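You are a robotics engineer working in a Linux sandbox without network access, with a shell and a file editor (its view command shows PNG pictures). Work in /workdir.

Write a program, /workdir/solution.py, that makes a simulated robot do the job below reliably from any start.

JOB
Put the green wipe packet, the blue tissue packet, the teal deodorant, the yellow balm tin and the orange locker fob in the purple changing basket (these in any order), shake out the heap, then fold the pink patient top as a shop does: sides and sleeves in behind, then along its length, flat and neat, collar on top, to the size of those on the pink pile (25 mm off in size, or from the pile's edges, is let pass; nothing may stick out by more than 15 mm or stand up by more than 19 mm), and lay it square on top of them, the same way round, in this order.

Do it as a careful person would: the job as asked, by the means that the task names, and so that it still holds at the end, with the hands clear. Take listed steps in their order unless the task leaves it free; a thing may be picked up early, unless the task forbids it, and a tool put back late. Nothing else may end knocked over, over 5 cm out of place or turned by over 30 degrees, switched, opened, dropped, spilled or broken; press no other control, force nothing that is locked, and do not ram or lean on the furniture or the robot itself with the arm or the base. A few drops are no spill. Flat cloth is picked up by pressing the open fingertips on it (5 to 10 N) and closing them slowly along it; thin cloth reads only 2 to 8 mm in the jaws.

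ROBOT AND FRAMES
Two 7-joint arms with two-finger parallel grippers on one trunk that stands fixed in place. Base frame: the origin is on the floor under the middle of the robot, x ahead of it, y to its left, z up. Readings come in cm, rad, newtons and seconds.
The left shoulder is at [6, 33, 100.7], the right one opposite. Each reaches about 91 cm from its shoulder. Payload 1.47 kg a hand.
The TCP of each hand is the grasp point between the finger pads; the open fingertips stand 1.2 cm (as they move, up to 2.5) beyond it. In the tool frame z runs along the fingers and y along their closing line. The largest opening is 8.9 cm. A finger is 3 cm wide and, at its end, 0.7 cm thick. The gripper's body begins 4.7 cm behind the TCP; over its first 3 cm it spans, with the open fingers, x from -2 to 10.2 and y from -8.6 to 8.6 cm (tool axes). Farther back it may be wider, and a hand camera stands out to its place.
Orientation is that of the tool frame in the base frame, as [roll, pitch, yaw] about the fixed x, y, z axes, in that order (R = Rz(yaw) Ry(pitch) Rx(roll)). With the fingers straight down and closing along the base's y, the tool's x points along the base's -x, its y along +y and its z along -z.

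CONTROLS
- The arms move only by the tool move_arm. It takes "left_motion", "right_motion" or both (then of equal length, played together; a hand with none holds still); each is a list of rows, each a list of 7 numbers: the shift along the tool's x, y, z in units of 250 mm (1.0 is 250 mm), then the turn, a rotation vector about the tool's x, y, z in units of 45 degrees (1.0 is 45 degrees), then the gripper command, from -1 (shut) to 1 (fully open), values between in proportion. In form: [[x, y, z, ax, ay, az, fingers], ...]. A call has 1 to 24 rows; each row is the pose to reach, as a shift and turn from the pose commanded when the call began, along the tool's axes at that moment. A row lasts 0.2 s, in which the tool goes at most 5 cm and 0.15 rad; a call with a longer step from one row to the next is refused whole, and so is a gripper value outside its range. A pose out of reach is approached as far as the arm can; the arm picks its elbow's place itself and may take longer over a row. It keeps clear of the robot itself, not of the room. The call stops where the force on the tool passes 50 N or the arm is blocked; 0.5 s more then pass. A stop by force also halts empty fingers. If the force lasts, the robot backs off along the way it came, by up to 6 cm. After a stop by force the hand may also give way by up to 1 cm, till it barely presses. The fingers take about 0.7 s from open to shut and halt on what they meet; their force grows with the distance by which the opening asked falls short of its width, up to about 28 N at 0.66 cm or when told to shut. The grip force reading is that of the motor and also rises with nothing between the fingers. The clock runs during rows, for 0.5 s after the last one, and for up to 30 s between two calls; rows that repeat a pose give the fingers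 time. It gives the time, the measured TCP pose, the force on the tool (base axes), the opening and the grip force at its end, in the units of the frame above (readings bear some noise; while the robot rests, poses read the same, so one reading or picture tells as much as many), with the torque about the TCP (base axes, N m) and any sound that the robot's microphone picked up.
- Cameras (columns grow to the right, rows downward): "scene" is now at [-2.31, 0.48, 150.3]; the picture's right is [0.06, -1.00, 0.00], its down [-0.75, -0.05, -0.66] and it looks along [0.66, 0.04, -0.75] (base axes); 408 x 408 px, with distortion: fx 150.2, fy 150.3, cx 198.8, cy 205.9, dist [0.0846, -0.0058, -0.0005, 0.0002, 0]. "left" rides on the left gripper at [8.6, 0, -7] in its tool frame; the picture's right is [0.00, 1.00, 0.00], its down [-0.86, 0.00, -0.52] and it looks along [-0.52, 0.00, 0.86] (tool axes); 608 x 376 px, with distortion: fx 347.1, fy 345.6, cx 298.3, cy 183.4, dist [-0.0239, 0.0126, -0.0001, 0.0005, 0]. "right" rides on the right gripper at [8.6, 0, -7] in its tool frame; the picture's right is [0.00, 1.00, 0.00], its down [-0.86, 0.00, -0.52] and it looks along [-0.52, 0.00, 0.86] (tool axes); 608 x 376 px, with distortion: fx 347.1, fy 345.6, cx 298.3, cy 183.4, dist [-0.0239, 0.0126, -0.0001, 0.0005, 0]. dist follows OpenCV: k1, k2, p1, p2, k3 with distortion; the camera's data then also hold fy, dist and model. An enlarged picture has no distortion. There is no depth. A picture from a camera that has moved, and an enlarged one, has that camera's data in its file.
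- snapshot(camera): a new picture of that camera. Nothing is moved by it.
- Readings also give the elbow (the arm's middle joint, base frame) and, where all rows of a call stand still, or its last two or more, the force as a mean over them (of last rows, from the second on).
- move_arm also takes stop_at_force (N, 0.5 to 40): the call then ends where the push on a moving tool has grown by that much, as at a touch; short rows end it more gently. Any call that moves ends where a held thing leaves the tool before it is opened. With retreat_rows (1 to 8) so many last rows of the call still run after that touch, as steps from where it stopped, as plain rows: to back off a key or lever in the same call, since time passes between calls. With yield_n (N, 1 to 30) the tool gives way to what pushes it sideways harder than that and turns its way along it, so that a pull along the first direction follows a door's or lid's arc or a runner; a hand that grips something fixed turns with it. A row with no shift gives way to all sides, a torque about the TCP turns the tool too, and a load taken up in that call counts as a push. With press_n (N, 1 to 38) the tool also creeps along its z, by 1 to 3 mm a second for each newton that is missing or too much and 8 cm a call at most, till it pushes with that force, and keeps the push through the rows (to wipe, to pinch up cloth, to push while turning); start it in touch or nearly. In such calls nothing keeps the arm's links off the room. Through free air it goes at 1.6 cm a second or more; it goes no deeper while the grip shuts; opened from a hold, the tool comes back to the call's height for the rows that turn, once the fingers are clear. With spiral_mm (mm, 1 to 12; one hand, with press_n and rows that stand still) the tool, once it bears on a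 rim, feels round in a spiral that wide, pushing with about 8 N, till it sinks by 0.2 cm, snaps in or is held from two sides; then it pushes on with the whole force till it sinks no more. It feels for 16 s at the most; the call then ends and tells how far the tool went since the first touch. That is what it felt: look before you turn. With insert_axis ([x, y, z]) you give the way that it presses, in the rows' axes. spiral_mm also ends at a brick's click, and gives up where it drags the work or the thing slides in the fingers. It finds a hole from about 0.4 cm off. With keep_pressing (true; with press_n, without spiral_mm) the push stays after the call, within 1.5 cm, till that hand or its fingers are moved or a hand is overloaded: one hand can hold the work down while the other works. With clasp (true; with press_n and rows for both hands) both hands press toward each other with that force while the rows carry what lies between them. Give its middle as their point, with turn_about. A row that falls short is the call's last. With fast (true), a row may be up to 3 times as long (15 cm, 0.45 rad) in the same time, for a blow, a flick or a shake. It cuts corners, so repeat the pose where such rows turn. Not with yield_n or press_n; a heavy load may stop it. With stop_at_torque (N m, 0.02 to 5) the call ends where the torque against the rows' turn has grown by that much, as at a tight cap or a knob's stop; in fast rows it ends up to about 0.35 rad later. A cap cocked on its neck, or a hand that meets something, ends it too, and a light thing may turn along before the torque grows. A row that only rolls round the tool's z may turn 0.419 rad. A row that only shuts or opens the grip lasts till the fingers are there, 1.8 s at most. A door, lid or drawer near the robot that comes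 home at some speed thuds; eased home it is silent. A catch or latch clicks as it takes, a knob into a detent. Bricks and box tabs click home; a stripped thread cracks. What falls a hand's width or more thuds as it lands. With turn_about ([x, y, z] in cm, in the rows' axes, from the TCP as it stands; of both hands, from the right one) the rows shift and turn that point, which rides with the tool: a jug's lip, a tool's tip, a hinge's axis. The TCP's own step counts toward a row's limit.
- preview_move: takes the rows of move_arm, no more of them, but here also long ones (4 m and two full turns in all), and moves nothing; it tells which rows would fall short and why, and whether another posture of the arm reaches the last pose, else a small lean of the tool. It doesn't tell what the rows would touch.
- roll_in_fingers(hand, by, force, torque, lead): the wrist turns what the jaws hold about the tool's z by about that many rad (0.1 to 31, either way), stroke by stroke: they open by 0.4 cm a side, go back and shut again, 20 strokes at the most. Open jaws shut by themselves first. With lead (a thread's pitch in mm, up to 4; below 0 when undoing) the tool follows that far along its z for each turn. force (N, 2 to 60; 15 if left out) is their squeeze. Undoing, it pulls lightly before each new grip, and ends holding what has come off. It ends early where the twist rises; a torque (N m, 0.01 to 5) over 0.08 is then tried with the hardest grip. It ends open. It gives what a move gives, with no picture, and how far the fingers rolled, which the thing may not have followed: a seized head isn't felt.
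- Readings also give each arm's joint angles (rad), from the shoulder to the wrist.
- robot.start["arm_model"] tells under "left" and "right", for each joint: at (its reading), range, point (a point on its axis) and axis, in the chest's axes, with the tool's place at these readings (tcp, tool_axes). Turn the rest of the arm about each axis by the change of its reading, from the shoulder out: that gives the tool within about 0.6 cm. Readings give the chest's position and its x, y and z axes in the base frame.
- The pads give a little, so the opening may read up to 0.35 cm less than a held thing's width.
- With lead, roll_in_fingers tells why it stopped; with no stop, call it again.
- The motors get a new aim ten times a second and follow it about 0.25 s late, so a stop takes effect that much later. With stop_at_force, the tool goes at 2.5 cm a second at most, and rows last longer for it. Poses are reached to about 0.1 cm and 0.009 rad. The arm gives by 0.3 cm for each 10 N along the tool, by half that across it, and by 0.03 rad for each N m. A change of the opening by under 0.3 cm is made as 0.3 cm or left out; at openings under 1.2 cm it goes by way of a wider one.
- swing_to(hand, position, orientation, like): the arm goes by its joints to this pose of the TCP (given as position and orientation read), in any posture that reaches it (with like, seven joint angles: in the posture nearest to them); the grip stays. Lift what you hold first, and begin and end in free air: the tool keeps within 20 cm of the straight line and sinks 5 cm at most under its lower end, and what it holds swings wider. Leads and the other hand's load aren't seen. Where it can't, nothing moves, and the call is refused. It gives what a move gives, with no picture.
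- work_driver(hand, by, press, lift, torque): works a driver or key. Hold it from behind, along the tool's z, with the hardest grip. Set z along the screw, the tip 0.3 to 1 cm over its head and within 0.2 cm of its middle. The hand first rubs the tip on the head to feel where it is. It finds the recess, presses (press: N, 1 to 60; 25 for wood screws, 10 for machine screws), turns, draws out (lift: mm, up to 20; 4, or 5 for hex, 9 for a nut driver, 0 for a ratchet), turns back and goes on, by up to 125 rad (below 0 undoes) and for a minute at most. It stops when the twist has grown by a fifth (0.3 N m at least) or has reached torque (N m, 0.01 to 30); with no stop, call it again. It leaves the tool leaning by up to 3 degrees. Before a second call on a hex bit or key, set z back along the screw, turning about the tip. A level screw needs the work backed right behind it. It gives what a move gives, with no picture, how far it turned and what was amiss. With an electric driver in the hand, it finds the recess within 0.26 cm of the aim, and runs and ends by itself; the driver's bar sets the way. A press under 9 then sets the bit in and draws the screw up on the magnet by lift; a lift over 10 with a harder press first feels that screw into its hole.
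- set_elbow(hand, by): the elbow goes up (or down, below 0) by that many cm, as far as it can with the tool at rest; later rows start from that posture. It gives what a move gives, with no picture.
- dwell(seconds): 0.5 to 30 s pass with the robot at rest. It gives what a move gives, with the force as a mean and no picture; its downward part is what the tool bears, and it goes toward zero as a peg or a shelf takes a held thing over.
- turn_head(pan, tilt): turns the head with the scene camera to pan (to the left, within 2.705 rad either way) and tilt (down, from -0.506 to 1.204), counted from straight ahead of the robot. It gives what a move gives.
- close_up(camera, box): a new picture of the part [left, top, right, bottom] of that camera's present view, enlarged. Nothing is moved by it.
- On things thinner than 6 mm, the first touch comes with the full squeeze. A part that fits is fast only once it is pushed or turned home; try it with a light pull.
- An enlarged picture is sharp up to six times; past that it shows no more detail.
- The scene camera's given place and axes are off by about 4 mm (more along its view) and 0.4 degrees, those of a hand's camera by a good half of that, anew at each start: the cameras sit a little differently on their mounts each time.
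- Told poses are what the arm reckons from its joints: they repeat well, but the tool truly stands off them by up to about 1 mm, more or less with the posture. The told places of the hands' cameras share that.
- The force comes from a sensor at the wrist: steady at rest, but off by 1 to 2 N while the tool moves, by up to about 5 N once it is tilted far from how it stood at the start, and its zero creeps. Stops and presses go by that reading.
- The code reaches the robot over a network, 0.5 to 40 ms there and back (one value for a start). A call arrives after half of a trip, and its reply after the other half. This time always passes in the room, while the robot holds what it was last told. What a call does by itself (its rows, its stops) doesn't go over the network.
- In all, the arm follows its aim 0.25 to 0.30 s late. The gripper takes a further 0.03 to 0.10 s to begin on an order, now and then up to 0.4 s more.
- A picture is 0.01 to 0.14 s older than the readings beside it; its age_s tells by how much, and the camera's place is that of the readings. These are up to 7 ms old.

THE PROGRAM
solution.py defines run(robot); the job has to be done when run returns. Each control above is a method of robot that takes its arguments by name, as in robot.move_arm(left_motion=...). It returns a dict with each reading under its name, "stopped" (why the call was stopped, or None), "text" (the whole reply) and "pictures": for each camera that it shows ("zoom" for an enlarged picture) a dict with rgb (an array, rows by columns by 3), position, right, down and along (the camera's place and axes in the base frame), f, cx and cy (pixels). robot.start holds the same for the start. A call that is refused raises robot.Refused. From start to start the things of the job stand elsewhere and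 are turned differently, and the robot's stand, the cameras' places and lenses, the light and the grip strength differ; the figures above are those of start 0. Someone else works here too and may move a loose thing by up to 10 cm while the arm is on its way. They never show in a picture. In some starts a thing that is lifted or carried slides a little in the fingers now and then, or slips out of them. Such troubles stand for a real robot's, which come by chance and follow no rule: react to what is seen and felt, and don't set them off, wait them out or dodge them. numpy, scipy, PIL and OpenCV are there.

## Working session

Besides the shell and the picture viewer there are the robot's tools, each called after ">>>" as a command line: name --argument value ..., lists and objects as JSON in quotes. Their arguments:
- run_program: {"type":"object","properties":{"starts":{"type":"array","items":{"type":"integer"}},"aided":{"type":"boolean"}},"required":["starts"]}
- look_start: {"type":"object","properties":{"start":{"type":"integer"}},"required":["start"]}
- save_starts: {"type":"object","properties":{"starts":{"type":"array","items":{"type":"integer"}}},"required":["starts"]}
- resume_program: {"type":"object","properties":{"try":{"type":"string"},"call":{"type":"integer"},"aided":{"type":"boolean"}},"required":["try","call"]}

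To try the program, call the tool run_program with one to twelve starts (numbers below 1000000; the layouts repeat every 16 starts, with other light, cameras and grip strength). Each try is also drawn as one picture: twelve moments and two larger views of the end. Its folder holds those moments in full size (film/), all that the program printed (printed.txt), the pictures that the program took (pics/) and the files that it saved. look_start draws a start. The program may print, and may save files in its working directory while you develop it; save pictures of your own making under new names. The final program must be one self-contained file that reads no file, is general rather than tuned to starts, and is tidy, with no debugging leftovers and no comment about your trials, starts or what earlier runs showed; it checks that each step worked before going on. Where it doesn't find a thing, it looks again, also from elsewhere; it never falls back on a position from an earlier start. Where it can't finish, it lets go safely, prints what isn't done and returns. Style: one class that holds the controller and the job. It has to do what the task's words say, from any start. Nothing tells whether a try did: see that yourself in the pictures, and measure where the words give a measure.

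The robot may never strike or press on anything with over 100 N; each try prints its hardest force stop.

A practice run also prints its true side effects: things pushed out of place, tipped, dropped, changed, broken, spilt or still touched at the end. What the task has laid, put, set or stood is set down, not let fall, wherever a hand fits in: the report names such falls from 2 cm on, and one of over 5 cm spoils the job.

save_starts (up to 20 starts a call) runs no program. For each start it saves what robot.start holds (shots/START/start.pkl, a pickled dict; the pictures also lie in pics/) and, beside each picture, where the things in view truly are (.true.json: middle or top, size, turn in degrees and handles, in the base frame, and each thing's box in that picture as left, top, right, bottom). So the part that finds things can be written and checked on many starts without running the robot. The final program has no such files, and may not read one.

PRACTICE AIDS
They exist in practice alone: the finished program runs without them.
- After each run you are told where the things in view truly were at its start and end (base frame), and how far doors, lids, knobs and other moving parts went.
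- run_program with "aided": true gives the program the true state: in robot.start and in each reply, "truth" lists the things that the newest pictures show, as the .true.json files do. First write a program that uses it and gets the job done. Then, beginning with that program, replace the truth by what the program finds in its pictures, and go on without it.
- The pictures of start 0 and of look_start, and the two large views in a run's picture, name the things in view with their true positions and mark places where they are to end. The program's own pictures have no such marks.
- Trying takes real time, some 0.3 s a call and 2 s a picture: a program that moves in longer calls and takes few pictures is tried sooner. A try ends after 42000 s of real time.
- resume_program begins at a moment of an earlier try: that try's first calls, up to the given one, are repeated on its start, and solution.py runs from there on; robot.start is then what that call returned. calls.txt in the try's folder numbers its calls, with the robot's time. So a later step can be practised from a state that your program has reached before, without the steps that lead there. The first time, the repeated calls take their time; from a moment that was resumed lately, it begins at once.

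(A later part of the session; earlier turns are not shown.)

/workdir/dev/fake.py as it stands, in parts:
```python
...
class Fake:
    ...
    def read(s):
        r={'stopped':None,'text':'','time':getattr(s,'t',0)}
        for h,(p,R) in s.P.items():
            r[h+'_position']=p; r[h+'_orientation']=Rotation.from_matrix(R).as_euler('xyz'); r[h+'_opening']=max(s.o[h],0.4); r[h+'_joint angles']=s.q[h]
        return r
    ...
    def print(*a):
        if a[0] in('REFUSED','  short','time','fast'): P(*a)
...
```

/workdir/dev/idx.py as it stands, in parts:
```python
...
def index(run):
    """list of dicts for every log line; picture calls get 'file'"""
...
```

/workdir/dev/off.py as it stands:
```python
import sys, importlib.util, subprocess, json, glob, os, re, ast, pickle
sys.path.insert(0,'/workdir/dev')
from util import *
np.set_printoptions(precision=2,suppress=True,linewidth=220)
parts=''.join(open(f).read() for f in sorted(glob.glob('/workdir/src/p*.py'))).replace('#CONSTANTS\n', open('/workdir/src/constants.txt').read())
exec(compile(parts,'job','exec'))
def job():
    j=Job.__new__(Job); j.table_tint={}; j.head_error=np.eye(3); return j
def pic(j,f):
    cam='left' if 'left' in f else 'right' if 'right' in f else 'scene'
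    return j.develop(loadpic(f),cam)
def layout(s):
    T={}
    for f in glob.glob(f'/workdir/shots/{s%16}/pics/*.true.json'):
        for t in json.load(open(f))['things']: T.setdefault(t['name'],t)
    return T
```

```bash
cd /workdir/dev; grep -n "def hand_over" -A 9 src020/*.py 2>/dev/null | head -30; ls src020; cat stereo.py views.py top.py; python3 stereo.py 026_start301 026_start304 026_start306 026_start307 026_start308 026_start309
```

```text
src020/p3.py:123:    def hand_over(self, hand, length):
src020/p3.py-124-        """Trails the lowest tip on the table and pinches it with the other hand."""
src020/p3.py-125-        heading = 37 if hand == "left" else -45
src020/p3.py-126-        start = np.array([66.5, self.place(hand)[1], min(TABLE + length + 2, 149)])
src020/p3.py-127-        self.go(self.at(hand, start, limit=63), self.at(hand, start + 21 * self.way(heading) - 17 * UP, limit=63), step=3.5)
src020/p3.py-128-        self.check(hand)
src020/p3.py-129-        self.pinch_tips(4, **{OTHER[hand]: (heading + 180, (start + 3 * self.way(heading))[:2], 14)})
src020/p3.py-130-
src020/p3.py-131-    def take_diagonal(self):
src020/p3.py-132-        """Passes the top from hand to hand by its lowest tip until they hold two far ends; gives their distance."""
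constants.txt
p0.py
p1.py
p2.py
p3.py
p4.py
p5.py
# usage: stereo.py RUN... : height maps from the last pairs of right-hand pictures
import sys; ARGS=sys.argv[1:]; __name__='x'
exec(open('/workdir/dev/necks.py').read())
def heights(j,files,c,ang,pitch=0.15):
    g0=j.level_grid((-24,24),(-20,20),0,pitch); xy=g0[...,:2]@j.turned(ang).T+c; P=[pic(j,f) for f in files]
    L=[np.log(cv2.GaussianBlur(cv2.imread(f).astype(np.float32).mean(2),(0,0),0.7)+4) for f in files]; L=[np.clip(l-cv2.GaussianBlur(l,(0,0),4),-.08,.08) for l in L]
    zs=np.arange(74,85,0.15); sc=[]
    for z in zs:
        g=np.dstack([xy,np.full(xy.shape[:2],z)]); a,b=[cv2.remap(l,j.project(p,g).astype(np.float32),None,cv2.INTER_LINEAR) for l,p in zip(L,P)]
        B=lambda v:cv2.GaussianBlur(v,(0,0),4.5); sc.append(B(a*b)/np.sqrt(B(a*a)*B(b*b)+1e-12))
    sc=np.array(sc); H=zs[sc.argmax(0)]; g=np.dstack([xy,H])
    ims=[cv2.remap(cv2.imread(f),j.project(p,g).astype(np.float32),None,cv2.INTER_LINEAR) for f,p in zip(files,P)]
    pink=np.all([im[...,2].astype(int)>im[...,1].astype(int)+25 for im in ims],0)&(sc.max(0)>0.45)
    return g0,H,pink,ims[0]
if True:
  out=[]
  for a in ARGS:
   for RUN in sorted(glob.glob(f'/workdir/runs/{a}*')):
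    idx=index(RUN); S=state(idx); j=job(); j.table_tint={'right':0,'left':0,'scene':0}
    for i,d in enumerate(idx):
        if d['line'].startswith('== views'):
            ds=[e for e in idx[i:] if 'file' in e and '_right' in e['file']][:2]
            g0,H,pink,im=heights(j,[e['file'] for e in ds],np.array(S['pile'][0]),S['pile'][1])
            v=cv2.applyColorMap(np.clip((H-78.3)/4.5*255,0,255).astype(np.uint8),cv2.COLORMAP_JET); v[~pink]=im[~pink]//2
            v=cv2.resize(np.ascontiguousarray(v[::-1,::-1]),None,fx=1.5,fy=1.5); px=lambda q:(int((20-q[1])*10),int((24-q[0])*10))
            cv2.rectangle(v,px((18.6,14.3)),px((-18.6,-14.3)),(255,255,255),1)
            h=H[pink]-78.3; msg=f"{os.path.basename(RUN)} med {np.median(h):.1f} p90 {np.percentile(h,90):.1f} p99 {np.percentile(h,99):.1f} top {ds[0].get('truth',{}).get('top_z',0)-78.3:.1f}"
            cv2.putText(v,msg,(3,13),0,0.42,(255,255,255),1); print(msg); out.append(v)
  n=min(4,len(out))
  while len(out)%n: out.append(out[0]*0)
  cv2.imwrite('/tmp/t.png',np.vstack([np.hstack(out[i:i+n]) for i in range(0,len(out),n)]))
def views(j):
    print('== views'); j.zoom([(*j.pile[0] - 26, TABLE), (*j.pile[0] + 26, TABLE)])
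    for dy in (-7, 7):
        j.go({'right': ((j.pile[0][0] - 4, j.pile[0][1] + dy, 110), j.tool(0, 27), WIDE)}); j.snapshot('right')
# usage: top.py RUN... : last right-hand pictures rectified in the pile's frame
import sys; ARGS=sys.argv[1:]; __name__='x'
exec(open('/workdir/dev/necks.py').read())
ims=[]
for a in ARGS:
  for RUN in sorted(glob.glob(f'/workdir/runs/{a}*')):
    idx=index(RUN); S=state(idx); j=job(); j.table_tint={'right':0,'left':0,'scene':0}
    if not S: continue
    c,ang=np.array(S['pile'][0]),S['pile'][1]
    for d in idx:
        if 'file' in d and '_right' in d['file'] and d['n']>12 and 'truth' in d and abs(d['truth']['neck'][1]-c[1])<12 and d['truth']['neck'][0]>c[0]+5 and d['truth']['neck'][2]>76:
            p=pic(j,d['file']); g=j.level_grid((-25,25),(-21,21),79.2,0.1); g=np.dstack([g[...,:2]@j.turned(ang).T+c,g[...,2]])
            im=np.ascontiguousarray(cv2.remap(cv2.imread(d['file']),j.project(p,g).astype(np.float32),None,cv2.INTER_LINEAR)[::-1,::-1])
            px=lambda q:(int((21-q[1])*10),int((25-q[0])*10))
            for m,col in((0,(0,255,0)),(2.5,(0,255,255))): cv2.rectangle(im,px((18.3+m,14+m)),px((-18.3-m,-14-m)),col,1)
            T=d['truth']; loc=lambda q:(np.array(q[:2])-c)@j.turned(ang)
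            for q in T['own_corners'][:2]: cv2.circle(im,px(loc(q)),3,(255,0,0),-1)
            for q in T['own_corners'][2:]: cv2.circle(im,px(loc(q)),3,(255,255,0),-1)
            for q in T['corners']: cv2.circle(im,px(loc(q)),3,(0,0,255),-1)
            cv2.putText(im,f"{os.path.basename(RUN)} #{d['n']} top {T['top_z']}",(3,13),0,0.5,(0,0,0),1); ims.append(im)
            print(os.path.basename(RUN),d['n'],'top',T['top_z'],'corners',[loc(q).round(1).tolist()+[q[2]] for q in T['corners']],'neck',loc(T['neck']))
n=min(4,len(ims))
while len(ims)%n: ims.append(ims[0]*0)
cv2.imwrite('/tmp/t.png',np.vstack([np.hstack(ims[i:i+n]) for i in range(0,len(ims),n)]))
026_start301 med 2.0 p90 2.8 p99 3.5 top 3.7
026_start304 med 2.2 p90 3.1 p99 3.8 top 4.3
026_start306 med 1.6 p90 2.5 p99 2.9 top 4.9
026_start307 med 2.2 p90 3.2 p99 4.0 top 5.0
026_start308 med 1.9 p90 2.5 p99 2.8 top 3.4
026_start309 med 2.2 p90 3.2 p99 3.8 top 4.3
```

View /tmp/t.png

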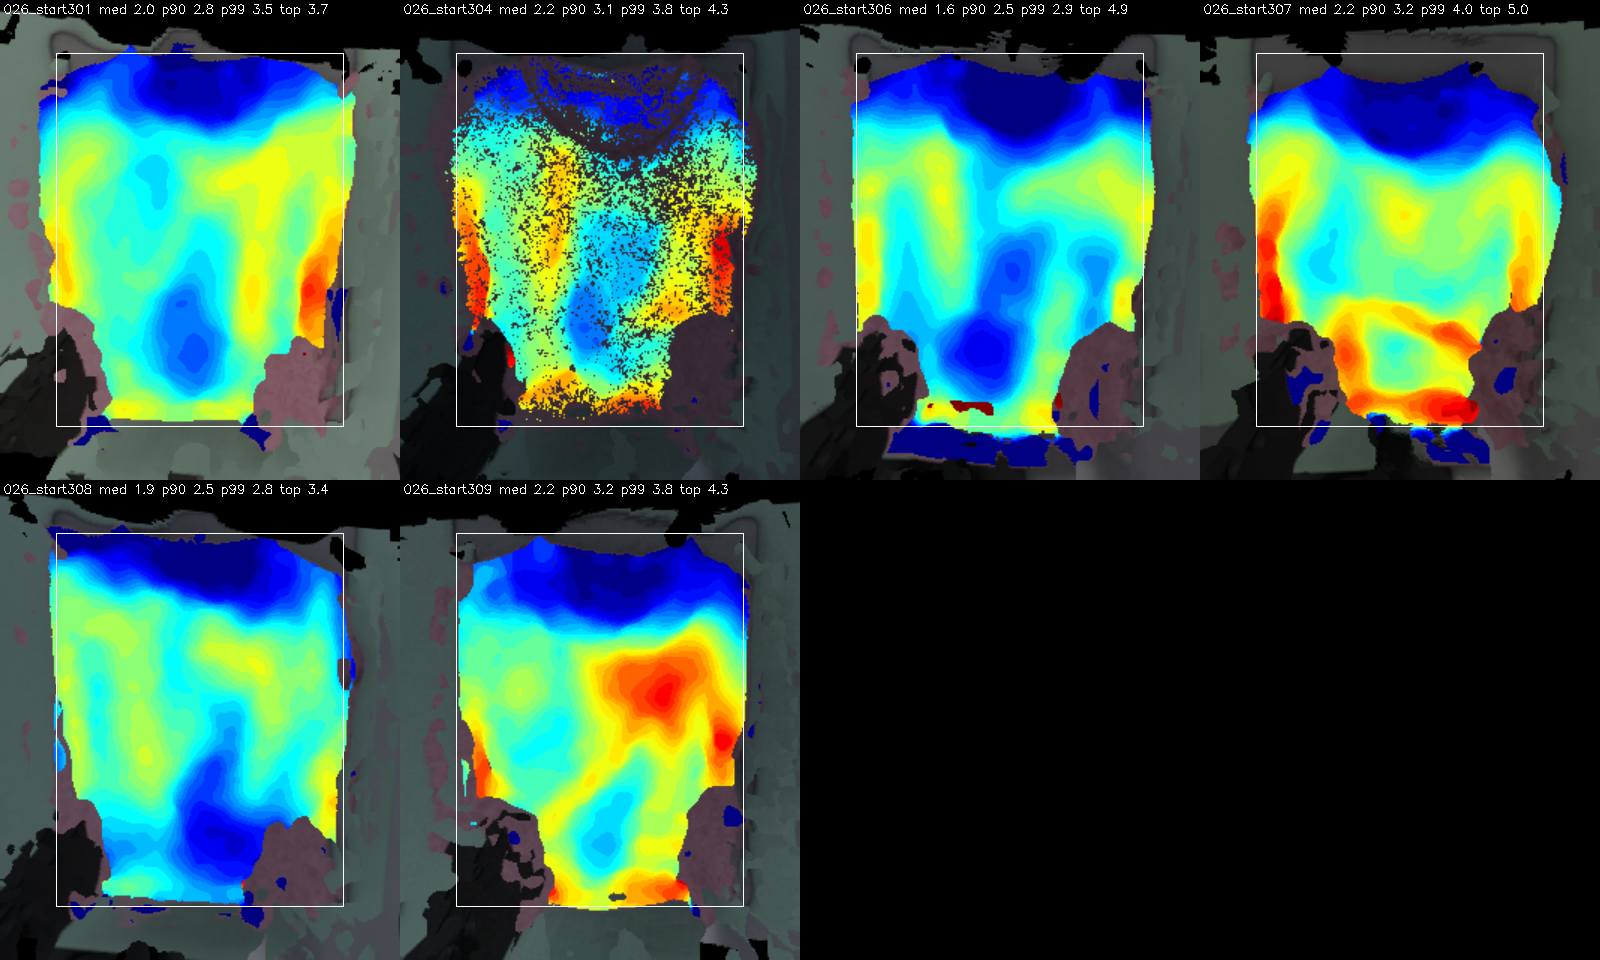

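```bash
cd /workdir/dev; python3 top.py 026_start301 026_start304 026_start306 026_start307 026_start308 026_start309 | sed 's/np.float64//g' | cut -c1-220; grep -h "TRUTH" ../runs/026_start309/log.txt | tail -1 | cut -c1-1500; ls ../runs/026_start309; tail -30 ../runs/026_start309/calls.txt | cut -c1-100
```

```text
026_start301 228 top 82.0 corners [[15.1, 16.0, 77.6], [-16.8, 14.3, 80.2], [-17.7, -12.1, 79.6], [14.5, -15.7, 80.2]] neck [17.6  -0.77]
026_start301 230 top 82.0 corners [[15.1, 16.0, 77.6], [-16.8, 14.3, 80.2], [-17.7, -12.1, 79.6], [14.5, -15.7, 80.2]] neck [17.6  -0.77]
026_start304 214 top 82.6 corners [[14.1, 16.4, 76.9], [-17.8, 12.4, 81.2], [-17.4, -13.2, 80.1], [14.8, -14.7, 77.2]] neck [17.19 -1.54]
026_start304 216 top 82.6 corners [[14.1, 16.4, 76.9], [-17.8, 12.4, 81.2], [-17.4, -13.2, 80.1], [14.8, -14.7, 77.2]] neck [17.19 -1.54]
026_start306 224 top 83.2 corners [[15.6, 14.3, 78.0], [-17.7, 13.8, 80.1], [-18.0, -12.1, 79.4], [15.3, -15.1, 78.2]] neck [16.48 -2.41]
026_start306 226 top 83.2 corners [[15.6, 14.3, 78.0], [-17.7, 13.8, 80.1], [-18.0, -12.1, 79.4], [15.3, -15.1, 78.2]] neck [16.48 -2.41]
026_start307 212 top 83.3 corners [[-17.3, 13.1, 81.5], [-18.5, -12.4, 83.2], [13.2, -14.3, 77.9], [13.4, 14.8, 78.7]] neck [14.86 -0.91]
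026_start307 214 top 83.3 corners [[-17.3, 13.1, 81.5], [-18.5, -12.4, 83.2], [13.2, -14.3, 77.9], [13.4, 14.8, 78.7]] neck [14.86 -0.91]
026_start308 259 top 81.7 corners [[17.4, 14.2, 80.0], [-16.9, 14.1, 81.0], [-17.9, -13.9, 79.4], [14.0, -14.9, 77.6]] neck [17.49  0.03]
026_start308 261 top 81.7 corners [[17.4, 14.2, 80.0], [-16.9, 14.1, 81.0], [-17.9, -13.9, 79.4], [14.0, -14.9, 77.6]] neck [17.49  0.03]
026_start309 211 top 82.6 corners [[-17.5, 13.8, 82.2], [-16.8, -12.9, 79.2], [14.0, -14.5, 78.4], [15.1, 13.2, 80.0]] neck [16.42 -1.42]
026_start309 213 top 82.6 corners [[-17.5, 13.8, 82.2], [-16.8, -12.9, 79.2], [14.0, -14.5, 78.4], [15.1, 13.2, 80.0]] neck [16.42 -1.42]
#214 9076s move_arm TRUTH {'corners': [[58.6, -13.6, 82.2], [57.6, -40.3, 79.2], [88.2, -43.9, 78.4], [91.1, -16.3, 80.0]], 'top_z': 82.6, 'own_corners': [[85.2, -25.9, 79.0], [84.2, -38.2, 78.7], [82.0, -30.2, 80.5], [80.8, -29.1, 78.8]], 'lies_open': 0.3, 'neck': [91.5, -31.0, 78.5]} t 386.4 late 0.9 | l [ 42.2  58.1 107.4] F [ 0.6  0.1 -1.7] o 8.88 j [-0.5 -0.4 -0.1  2.2 -0.   1.   0. ] | r [ 42.  -51.9 108.1] F [0.  0.4 0.3] o 8.88 j [-0.1 -0.5 -0.3  2.3 -0.2  1.   0.2] 
calls.txt
film
film.png
log.txt
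pics
printed.txt
solution.py
185 334.1 s close_up
186 334.9 s move_arm
187 334.9 s close_up
188 335.7 s move_arm
189 339.9 s move_arm
190 341.6 s swing_to
191 343.8 s move_arm
192 343.8 s snapshot
193 345.7 s move_arm
194 348.3 s move_arm
195 353.7 s move_arm
196 355.2 s move_arm
197 359.0 s move_arm
198 359.1 s close_up
199 362.9 s move_arm
200 363.7 s set_elbow
201 363.8 s close_up
202 367.1 s move_arm
203 367.1 s close_up
204 370.3 s move_arm
205 370.4 s close_up
206 373.6 s move_arm
207 378.0 s move_arm
208 379.5 s swing_to
209 379.5 s close_up
210 381.9 s move_arm
211 381.9 s snapshot
212 383.2 s move_arm
213 383.2 s snapshot
214 386.4 s move_arm
```

View /tmp/t.png

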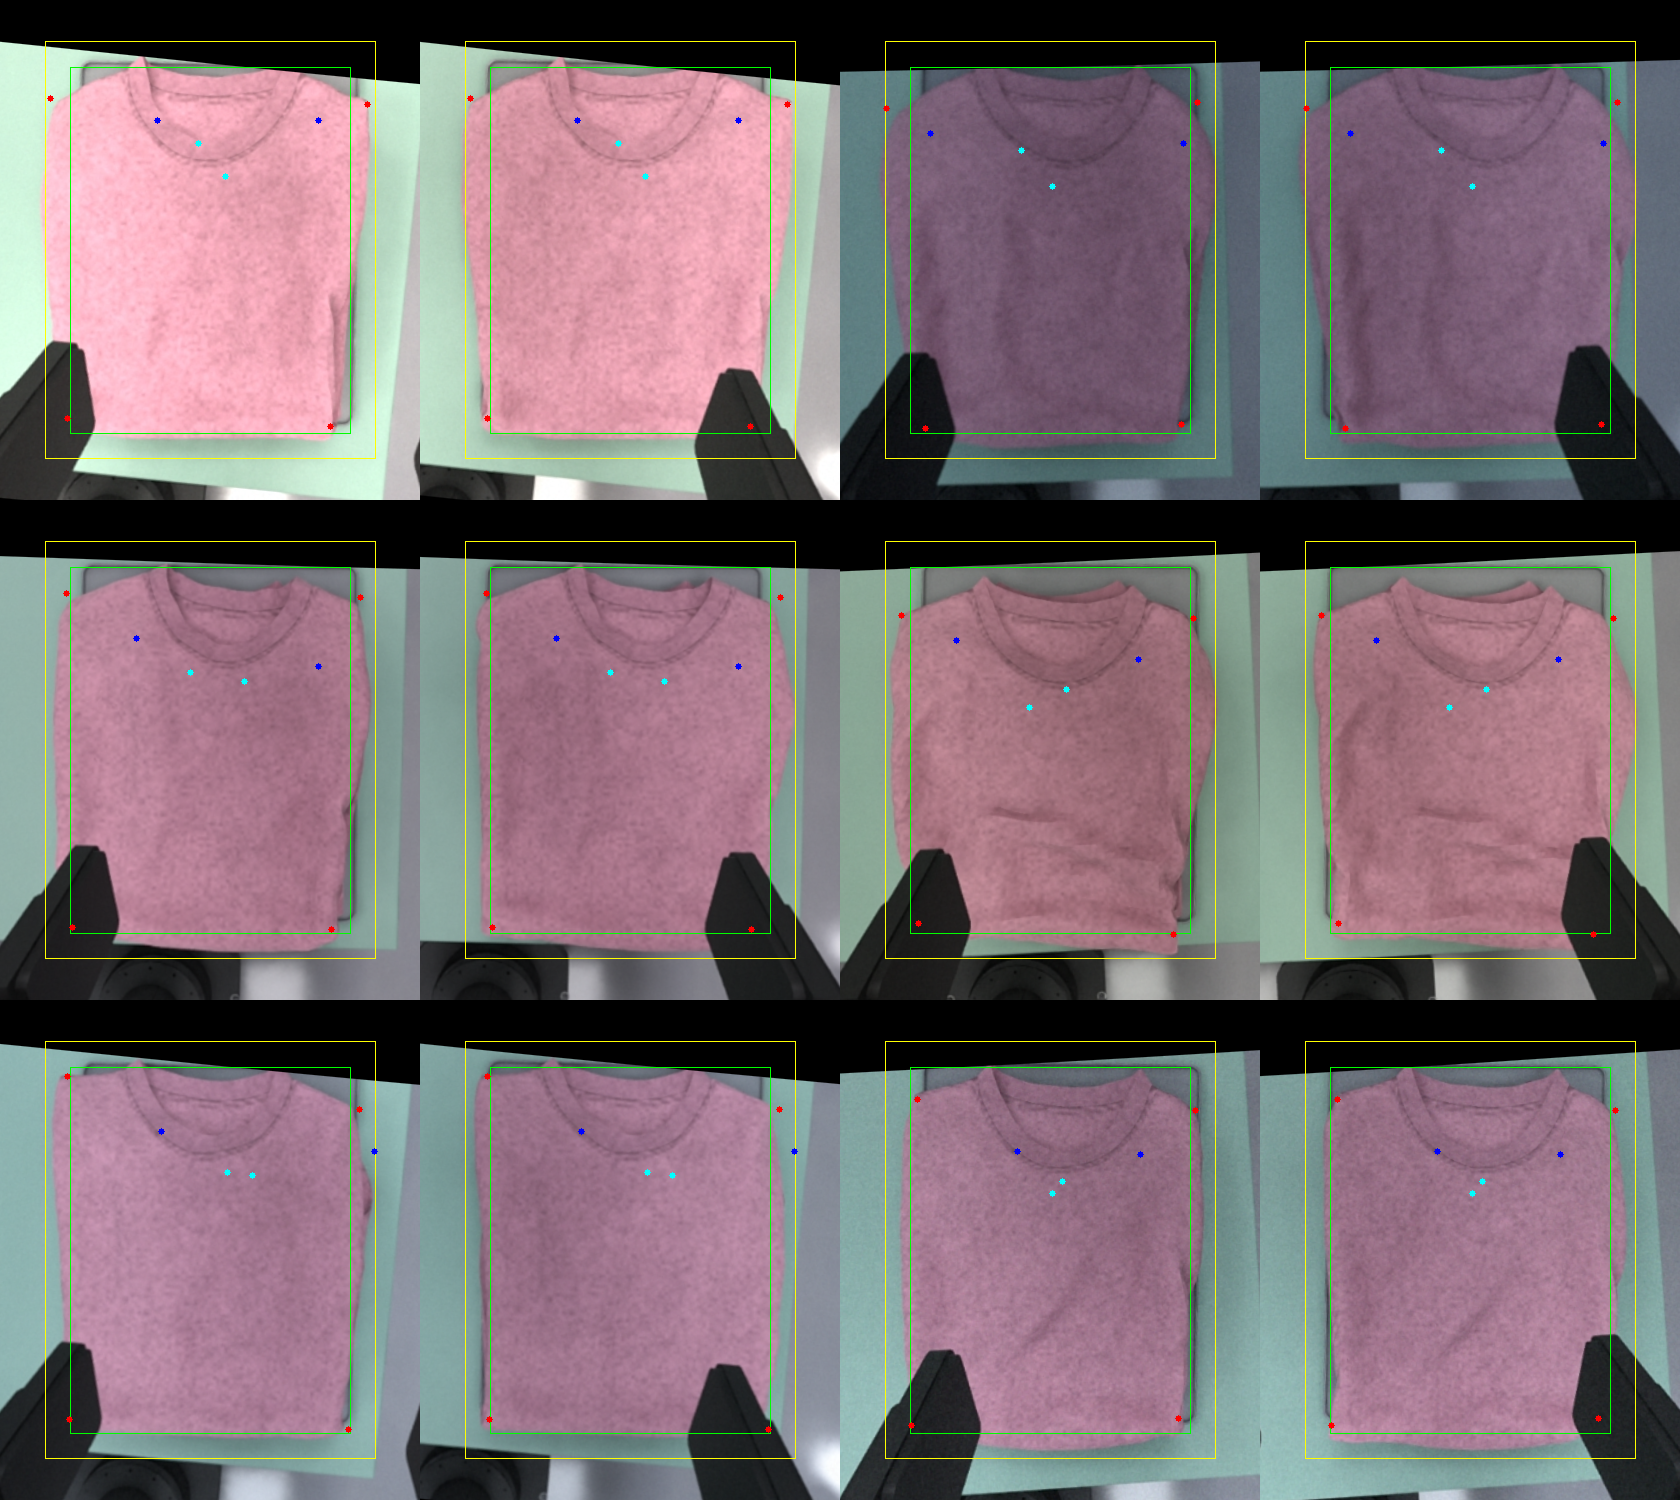

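```bash
cd /workdir/runs; ls 026_start309/film 026_start309/pics | tail -40; tail -12 026_start309/printed.txt | cut -c1-300 | grep -v TRUTH
```

```text
143_zoom.json
143_zoom.png
157_zoom.json
157_zoom.png
161_zoom.json
161_zoom.png
176_zoom.json
176_zoom.png
180_zoom.json
180_zoom.png
190_zoom.json
190_zoom.png
195_zoom.json
195_zoom.png
198_right.json
198_right.png
206_left.json
206_left.png
216_zoom.json
216_zoom.png
220_zoom.json
220_zoom.png
222_zoom.json
222_zoom.png
227_left.json
227_left.png
234_zoom.json
234_zoom.png
237_zoom.json
237_zoom.png
239_zoom.json
239_zoom.png
241_zoom.json
241_zoom.png
246_zoom.json
246_zoom.png
248_right.json
248_right.png
250_right.json
250_right.png
```

```bash
cd /workdir/dev; python3 - <<'EOF'
import sys; __name__='x'
exec(open('/workdir/dev/necks.py').read())
ims=[]
for s in (301,304,306,307,308,309):
    idx=index(f'/workdir/runs/026_start{s}')
    i=[k for k,d in enumerate(idx) if d['line'].startswith('== views')][0]
    f=[d for d in idx[i:] if 'file' in d][0]['file']; im=cv2.imread(f); print(im.shape)
    im=cv2.resize(im,(900,900),interpolation=cv2.INTER_CUBIC)[200:800,150:800]
    g=im.astype(np.float32); g=np.clip((g-g.mean())*1.8+128,0,255).astype(np.uint8); ims.append(g)
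cv2.imwrite('/tmp/m.png',np.vstack([np.hstack(ims[:3]),np.hstack(ims[3:])]))
EOF
ls ../runs/026_start307/film; cat r1.py | head -50
```

```text
(408, 408, 3)
(408, 408, 3)
(408, 408, 3)
(408, 408, 3)
(408, 408, 3)
(408, 408, 3)
00_0s.png
01_20s.png
02_40s.png
03_63s.png
04_82s.png
05_107s.png
06_127s.png
07_167s.png
08_205s.png
09_262s.png
10_318s.png
11_379s.png
def run(robot):
    j = resumed(robot, left=30.93, right=-30.93)
    crease = j.fold_sides()
    CLOSING[:] = [7.5, 7.5, 6.4, 5.3, 4.2, 3.1, 2.0, 0]
    j.take_crease(crease, 4.0)
    j.lay_on_pile()
    views(j)
    c, a = j.pile[:2]; turn = j.tool(np.degrees(a), 10)
    at = lambda u, v, z: {'right': ((*(c + j.turned(a) @ (u - 18, v)), z), turn, 4.5)}
    for v in (9, 0, -9):
        j.go(at(2.5, v, 87), at(2.5, v, PILE_TOP + 2.3 + 0.9)); print('pat', j.force('right'))
        j.go(at(2.5, v, 87))
    views(j)
```

View /tmp/m.png

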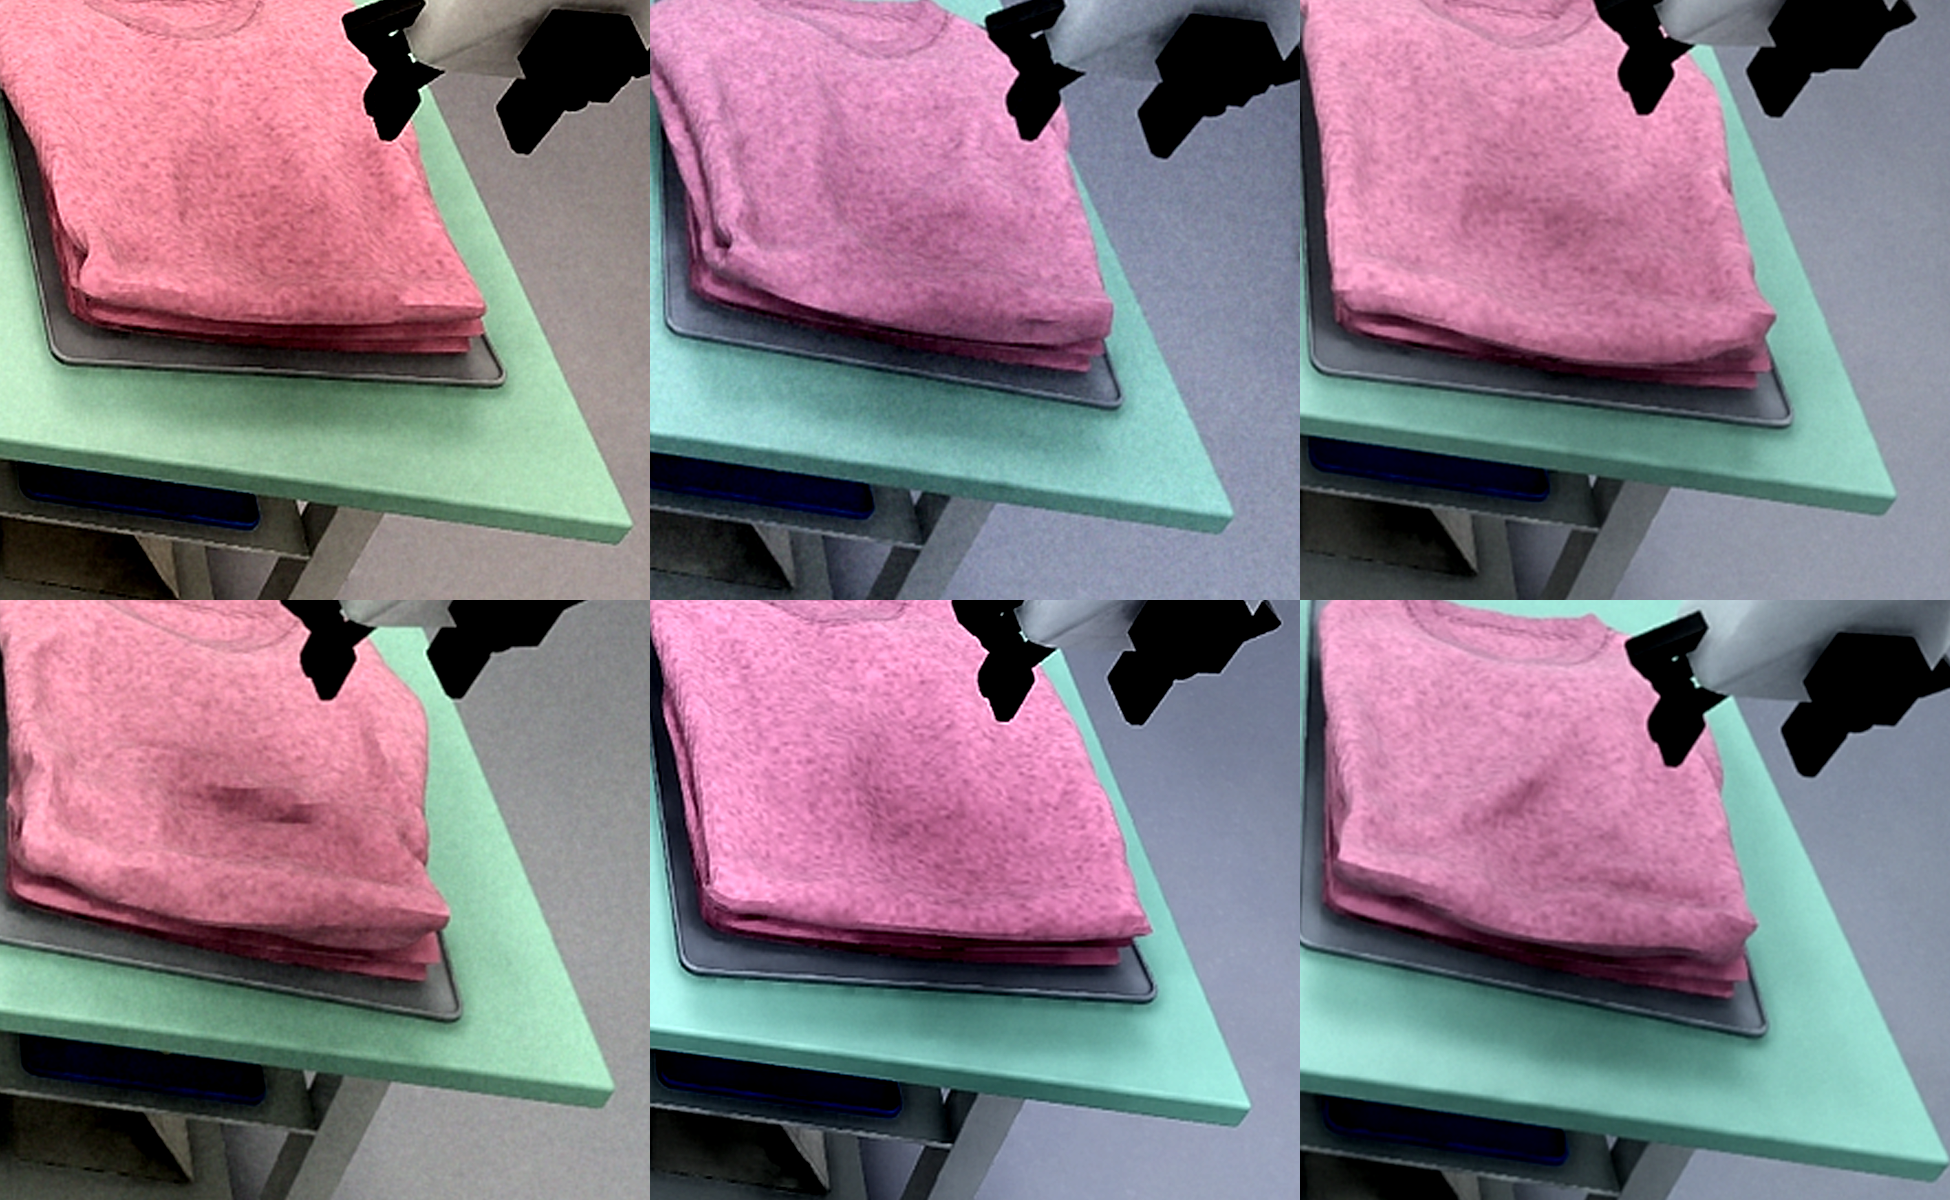

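```bash
cd /workdir/runs; for r in 024_start213 025_start213; do echo $r; grep -oE "^#[0-9]+ [0-9]+s [a-z_]+ TRUTH \{'corners': [^t]*top_z': [0-9.]+|^pat.*|^== .{0,20}|^pinch.*" $r/log.txt | tail -22 | cut -c1-200; done; for s in 301 304 306 307 308 309; do grep -E "^(variant|strip|lacks)" 026_start$s/log.txt | sed 's/np.float64//g' | cut -c1-260; grep -A8 "== take_crease" 026_start$s/log.txt | grep ^pinch; done
```

```text
024_start213
#16 328s snapshot TRUTH {'corners': [[82.5, 27.9, 76.3], [54.3, 28.0, 75.6], [57.6, -34.6, 79.7], [84.4, -37.7, 78.7]], 'top_z': 80.5
#17 331s move_arm TRUTH {'corners': [[82.5, 27.9, 76.3], [54.3, 28.0, 75.6], [57.6, -34.6, 79.7], [84.4, -37.7, 78.7]], 'top_z': 80.5
#18 359s move_arm TRUTH {'corners': [[82.5, 27.9, 76.4], [54.3, 28.0, 75.6], [57.8, -34.6, 79.8], [84.4, -37.4, 78.7]], 'top_z': 80.4
#19 466s move_arm TRUTH {'corners': [[82.5, 25.0, 76.5], [54.6, 24.5, 75.8], [58.1, -32.5, 79.4], [84.6, -34.5, 79.0]], 'top_z': 80.6
#20 491s move_arm TRUTH {'corners': [[82.6, 24.9, 76.5], [54.5, 24.5, 75.6], [58.0, -32.5, 79.3], [84.7, -34.5, 78.9]], 'top_z': 80.6
pinch {'left': ([61.8, -6.3, 74.0], 0.68), 'right': ([77.0, -6.3, 74.0], 0.68)}
#21 570s move_arm TRUTH {'corners': [[58.1, 26.6, 79.6], [54.0, 16.4, 87.6], [73.8, 2.4, 82.4], [81.2, 9.6, 80.8]], 'top_z': 113.7
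#22 572s close_up TRUTH {'corners': [[58.2, 26.6, 79.6], [54.0, 16.4, 87.6], [73.9, 2.4, 82.4], [81.2, 9.6, 80.8]], 'top_z': 113.7
#23 644s move_arm TRUTH {'corners': [[59.1, -13.5, 117.2], [59.2, -40.2, 116.0], [66.0, -40.3, 86.2], [67.7, -11.0, 85.5]], 'top_z': 119.6
#24 665s set_elbow TRUTH {'corners': [[59.1, -13.5, 117.4], [59.3, -40.2, 115.9], [65.8, -39.1, 87.2], [67.4, -10.4, 85.7]], 'top_z': 119.6
#25 667s close_up TRUTH {'corners': [[59.1, -13.5, 117.4], [59.3, -40.2, 115.9], [65.8, -39.1, 87.2], [67.5, -10.5, 85.7]], 'top_z': 119.6
#26 726s move_arm TRUTH {'corners': [[91.6, -13.6, 76.3], [67.5, -14.6, 95.1], [67.5, -40.9, 80.4], [89.9, -40.5, 78.9]], 'top_z': 97.5
#27 727s close_up TRUTH {'corners': [[91.6, -13.6, 76.3], [67.4, -14.6, 95.1], [67.5, -40.9, 80.3], [89.9, -40.5, 78.9]], 'top_z': 97.4
#28 787s move_arm TRUTH {'corners': [[58.3, -12.9, 79.9], [57.4, -40.6, 79.6], [89.9, -40.6, 78.9], [91.4, -13.4, 76.6]], 'top_z': 82.6
#29 788s close_up TRUTH {'corners': [[58.3, -12.9, 79.9], [57.4, -40.6, 79.6], [89.9, -40.6, 78.9], [91.4, -13.4, 76.6]], 'top_z': 82.6
#30 819s move_arm TRUTH {'corners': [[57.7, -13.1, 80.4], [57.1, -40.6, 80.2], [89.8, -40.6, 78.9], [91.5, -13.5, 76.5]], 'top_z': 82.7
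#31 831s move_arm TRUTH {'corners': [[57.7, -13.1, 80.4], [57.1, -40.6, 80.3], [89.8, -40.6, 78.9], [91.5, -13.5, 76.5]], 'top_z': 82.7
#32 831s close_up TRUTH {'corners': [[57.7, -13.1, 80.4], [57.1, -40.6, 80.3], [89.8, -40.6, 78.9], [91.5, -13.5, 76.5]], 'top_z': 82.7
#33 832s swing_to TRUTH {'corners': [[57.7, -13.1, 80.4], [57.1, -40.6, 80.3], [89.8, -40.6, 78.9], [91.5, -13.5, 76.5]], 'top_z': 82.7
#34 835s swing_to TRUTH {'corners': [[57.7, -13.1, 80.4], [57.1, -40.6, 80.3], [89.8, -40.6, 78.9], [91.5, -13.5, 76.5]], 'top_z': 82.7
#35 837s move_arm TRUTH {'corners': [[57.7, -13.1, 80.4], [57.1, -40.6, 80.3], [89.8, -40.6, 78.9], [91.5, -13.5, 76.5]], 'top_z': 82.7
#36 838s snapshot TRUTH {'corners': [[57.7, -13.1, 80.4], [57.1, -40.6, 80.3], [89.8, -40.6, 78.9], [91.5, -13.5, 76.5]], 'top_z': 82.7
025_start213
#31 1103s swing_to TRUTH {'corners': [[58.7, -13.3, 81.5], [56.4, -40.7, 79.8], [89.4, -44.9, 77.0], [92.4, -12.6, 79.3]], 'top_z': 82.2
== views
#32 1103s close_up TRUTH {'corners': [[58.7, -13.3, 81.5], [56.4, -40.7, 79.8], [89.4, -44.9, 77.0], [92.4, -12.6, 79.3]], 'top_z': 82.2
#33 1105s move_arm TRUTH {'corners': [[58.7, -13.3, 81.5], [56.4, -40.7, 79.8], [89.4, -44.9, 77.0], [92.4, -12.6, 79.3]], 'top_z': 82.2
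#34 1106s snapshot TRUTH {'corners': [[58.7, -13.3, 81.5], [56.4, -40.7, 79.8], [89.4, -44.9, 77.0], [92.4, -12.6, 79.3]], 'top_z': 82.2
#35 1108s move_arm TRUTH {'corners': [[58.7, -13.3, 81.5], [56.4, -40.7, 79.8], [89.4, -44.9, 77.0], [92.4, -12.6, 79.3]], 'top_z': 82.2
#36 1108s snapshot TRUTH {'corners': [[58.7, -13.3, 81.5], [56.4, -40.7, 79.8], [89.4, -44.9, 77.0], [92.4, -12.6, 79.3]], 'top_z': 82.2
#37 1119s move_arm TRUTH {'corners': [[58.9, -13.1, 79.0], [56.4, -40.7, 79.8], [89.4, -44.9, 77.0], [92.4, -12.6, 79.4]], 'top_z': 82.1
pat [ 0.1 -0.6  2. ]
#38 1137s move_arm TRUTH {'corners': [[58.4, -13.3, 80.9], [56.3, -40.7, 79.8], [89.4, -44.9, 77.0], [92.4, -12.6, 79.4]], 'top_z': 82.2
#39 1144s move_arm TRUTH {'corners': [[58.4, -13.3, 80.9], [56.4, -40.7, 79.8], [89.4, -44.9, 77.0], [92.4, -12.6, 79.4]], 'top_z': 82.2
pat [ 0.1 -0.3  0.4]
#40 1158s move_arm TRUTH {'corners': [[58.4, -13.3, 80.9], [56.3, -40.7, 79.8], [89.4, -44.9, 77.0], [92.4, -12.6, 79.4]], 'top_z': 82.2
#41 1170s move_arm TRUTH {'corners': [[58.4, -13.3, 80.9], [56.1, -40.6, 79.1], [89.4, -44.9, 77.1], [92.4, -12.6, 79.4]], 'top_z': 82.2
pat [ 0.  -0.7  2.9]
#42 1188s move_arm TRUTH {'corners': [[58.4, -13.3, 80.9], [56.1, -40.6, 79.4], [89.4, -44.9, 77.0], [92.4, -12.6, 79.4]], 'top_z': 82.2
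== views
#43 1188s close_up TRUTH {'corners': [[58.4, -13.3, 80.9], [56.1, -40.6, 79.4], [89.4, -44.9, 77.0], [92.4, -12.6, 79.4]], 'top_z': 82.2
#44 1192s move_arm TRUTH {'corners': [[58.4, -13.3, 80.9], [56.1, -40.6, 79.4], [89.4, -44.9, 77.0], [92.4, -12.6, 79.4]], 'top_z': 82.2
#45 1192s snapshot TRUTH {'corners': [[58.4, -13.3, 80.9], [56.1, -40.6, 79.4], [89.4, -44.9, 77.0], [92.4, -12.6, 79.4]], 'top_z': 82.2
#46 1194s move_arm TRUTH {'corners': [[58.4, -13.3, 80.9], [56.1, -40.6, 79.4], [89.4, -44.9, 77.0], [92.4, -12.6, 79.4]], 'top_z': 82.2
#47 1194s snapshot TRUTH {'corners': [[58.4, -13.3, 80.9], [56.1, -40.6, 79.4], [89.4, -44.9, 77.0], [92.4, -12.6, 79.4]], 'top_z': 82.2
variant 4.0 25.5
lacks [(0.45000000000000284), (0.7000000000000028)]
strip -7.098633429302448 [50.2 50.2 50.1 50.2 50.  50.  50.  50.2] [76.8 76.6 76.4 76.4 76.6 76.6 76.6 76.4] [26.6 26.4 26.3 26.2 26.6 26.6 26.6 26.2] -0.005328869047618362 True
pinch {'left': ([54.2, -7.1, 74.0], 0.64), 'right': ([72.7, -7.0, 74.0], 0.84)}
variant 5.0 26.5
lacks [(1.9500000000000028), (1.9500000000000028)]
lacks [(0.3234467055345789), (1.1203728473933978)]
strip -10.082373993221552 [51.6 51.6 51.6 51.4 51.2 51.2 51.2 51.4] [78.2 78.  77.8 77.8 78.  78.  78.2 78.2] [26.6 26.4 26.2 26.4 26.8 26.8 27.  26.8] -0.004464285714285019 True
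pinch {'left': ([56.5, -10.1, 74.0], 0.84), 'right': ([73.0, -10.0, 74.0], 0.6)}
variant 6.0 26.5
lacks [(0.9500000000000028), (1.9500000000000028)]
lacks [(0.9264509857275129), (1.6289564619915495)]
lacks [(1.0035243502824613), (1.4820583757935424)]
strip -4.266316042419315 [53.  52.8 52.6 52.2 52.  51.6 51.4 51.2] [80.6 80.2 79.8 79.6 79.6 79.4 79.  78.6] [27.6 27.4 27.2 27.4 27.6 27.8 27.6 27.4] -0.06547619047619128 True
pinch {'left': ([59.2, -4.8, 74.0], 0.76), 'right': ([74.6, -3.8, 74.0], 0.64)}
variant 5.0 25.5
lacks [(1.6525000000000176), (1.9500000000000028)]
lacks [(0.7995785150199879), (1.2666813762423033)]
strip -2.7842539936944517 [52.  52.2 52.  51.8 51.6 51.6 51.6 51.8] [78.8 78.8 78.6 78.6 78.6 78.8 78.8 78.6] [26.8 26.6 26.6 26.8 27.  27.2 27.2 26.8] -0.009394345238094192 True
pinch {'left': ([57.1, -2.9, 74.0], 0.72), 'right': ([73.8, -2.7, 74.0], 0.72)}
variant 6.0 26.5
lacks [(2.450000000000003), (3.200000000000003)]
lacks [(1.0246954936623638), (1.4952260140087787)]
lacks [(0.4700453762389998), (1.2172524030792289)]
strip -0.9924415231147876 [54.2 54.  54.  54.  53.8 53.4 53.4 53.4] [81.2 80.8 80.6 80.6 80.6 80.4 80.2 79.6] [27.  26.8 26.6 26.6 26.8 27.  26.8 26.2] -0.037797619047618844 True
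pinch {'left': ([60.3, -1.3, 74.0], 0.8), 'right': ([75.2, -0.7, 74.0], 0.61)}
variant 6.0 25.5
lacks [(1.2000000000000028), (1.4500000000000028)]
lacks [(0.37337784657233897), (0.8921436608630842)]
strip -5.751511502219084 [50.8 50.6 50.8 50.8 50.6 50.6 50.4 50.6] [78.2 78.2 78.  78.  78.  78.2 78.  77. ] [27.4 27.6 27.2 27.2 27.4 27.6 27.6 26.4] -0.01785714285714197 True
pinch {'left': ([56.8, -5.9, 74.0], 0.76), 'right': ([72.3, -5.6, 74.0], 0.65)}
```

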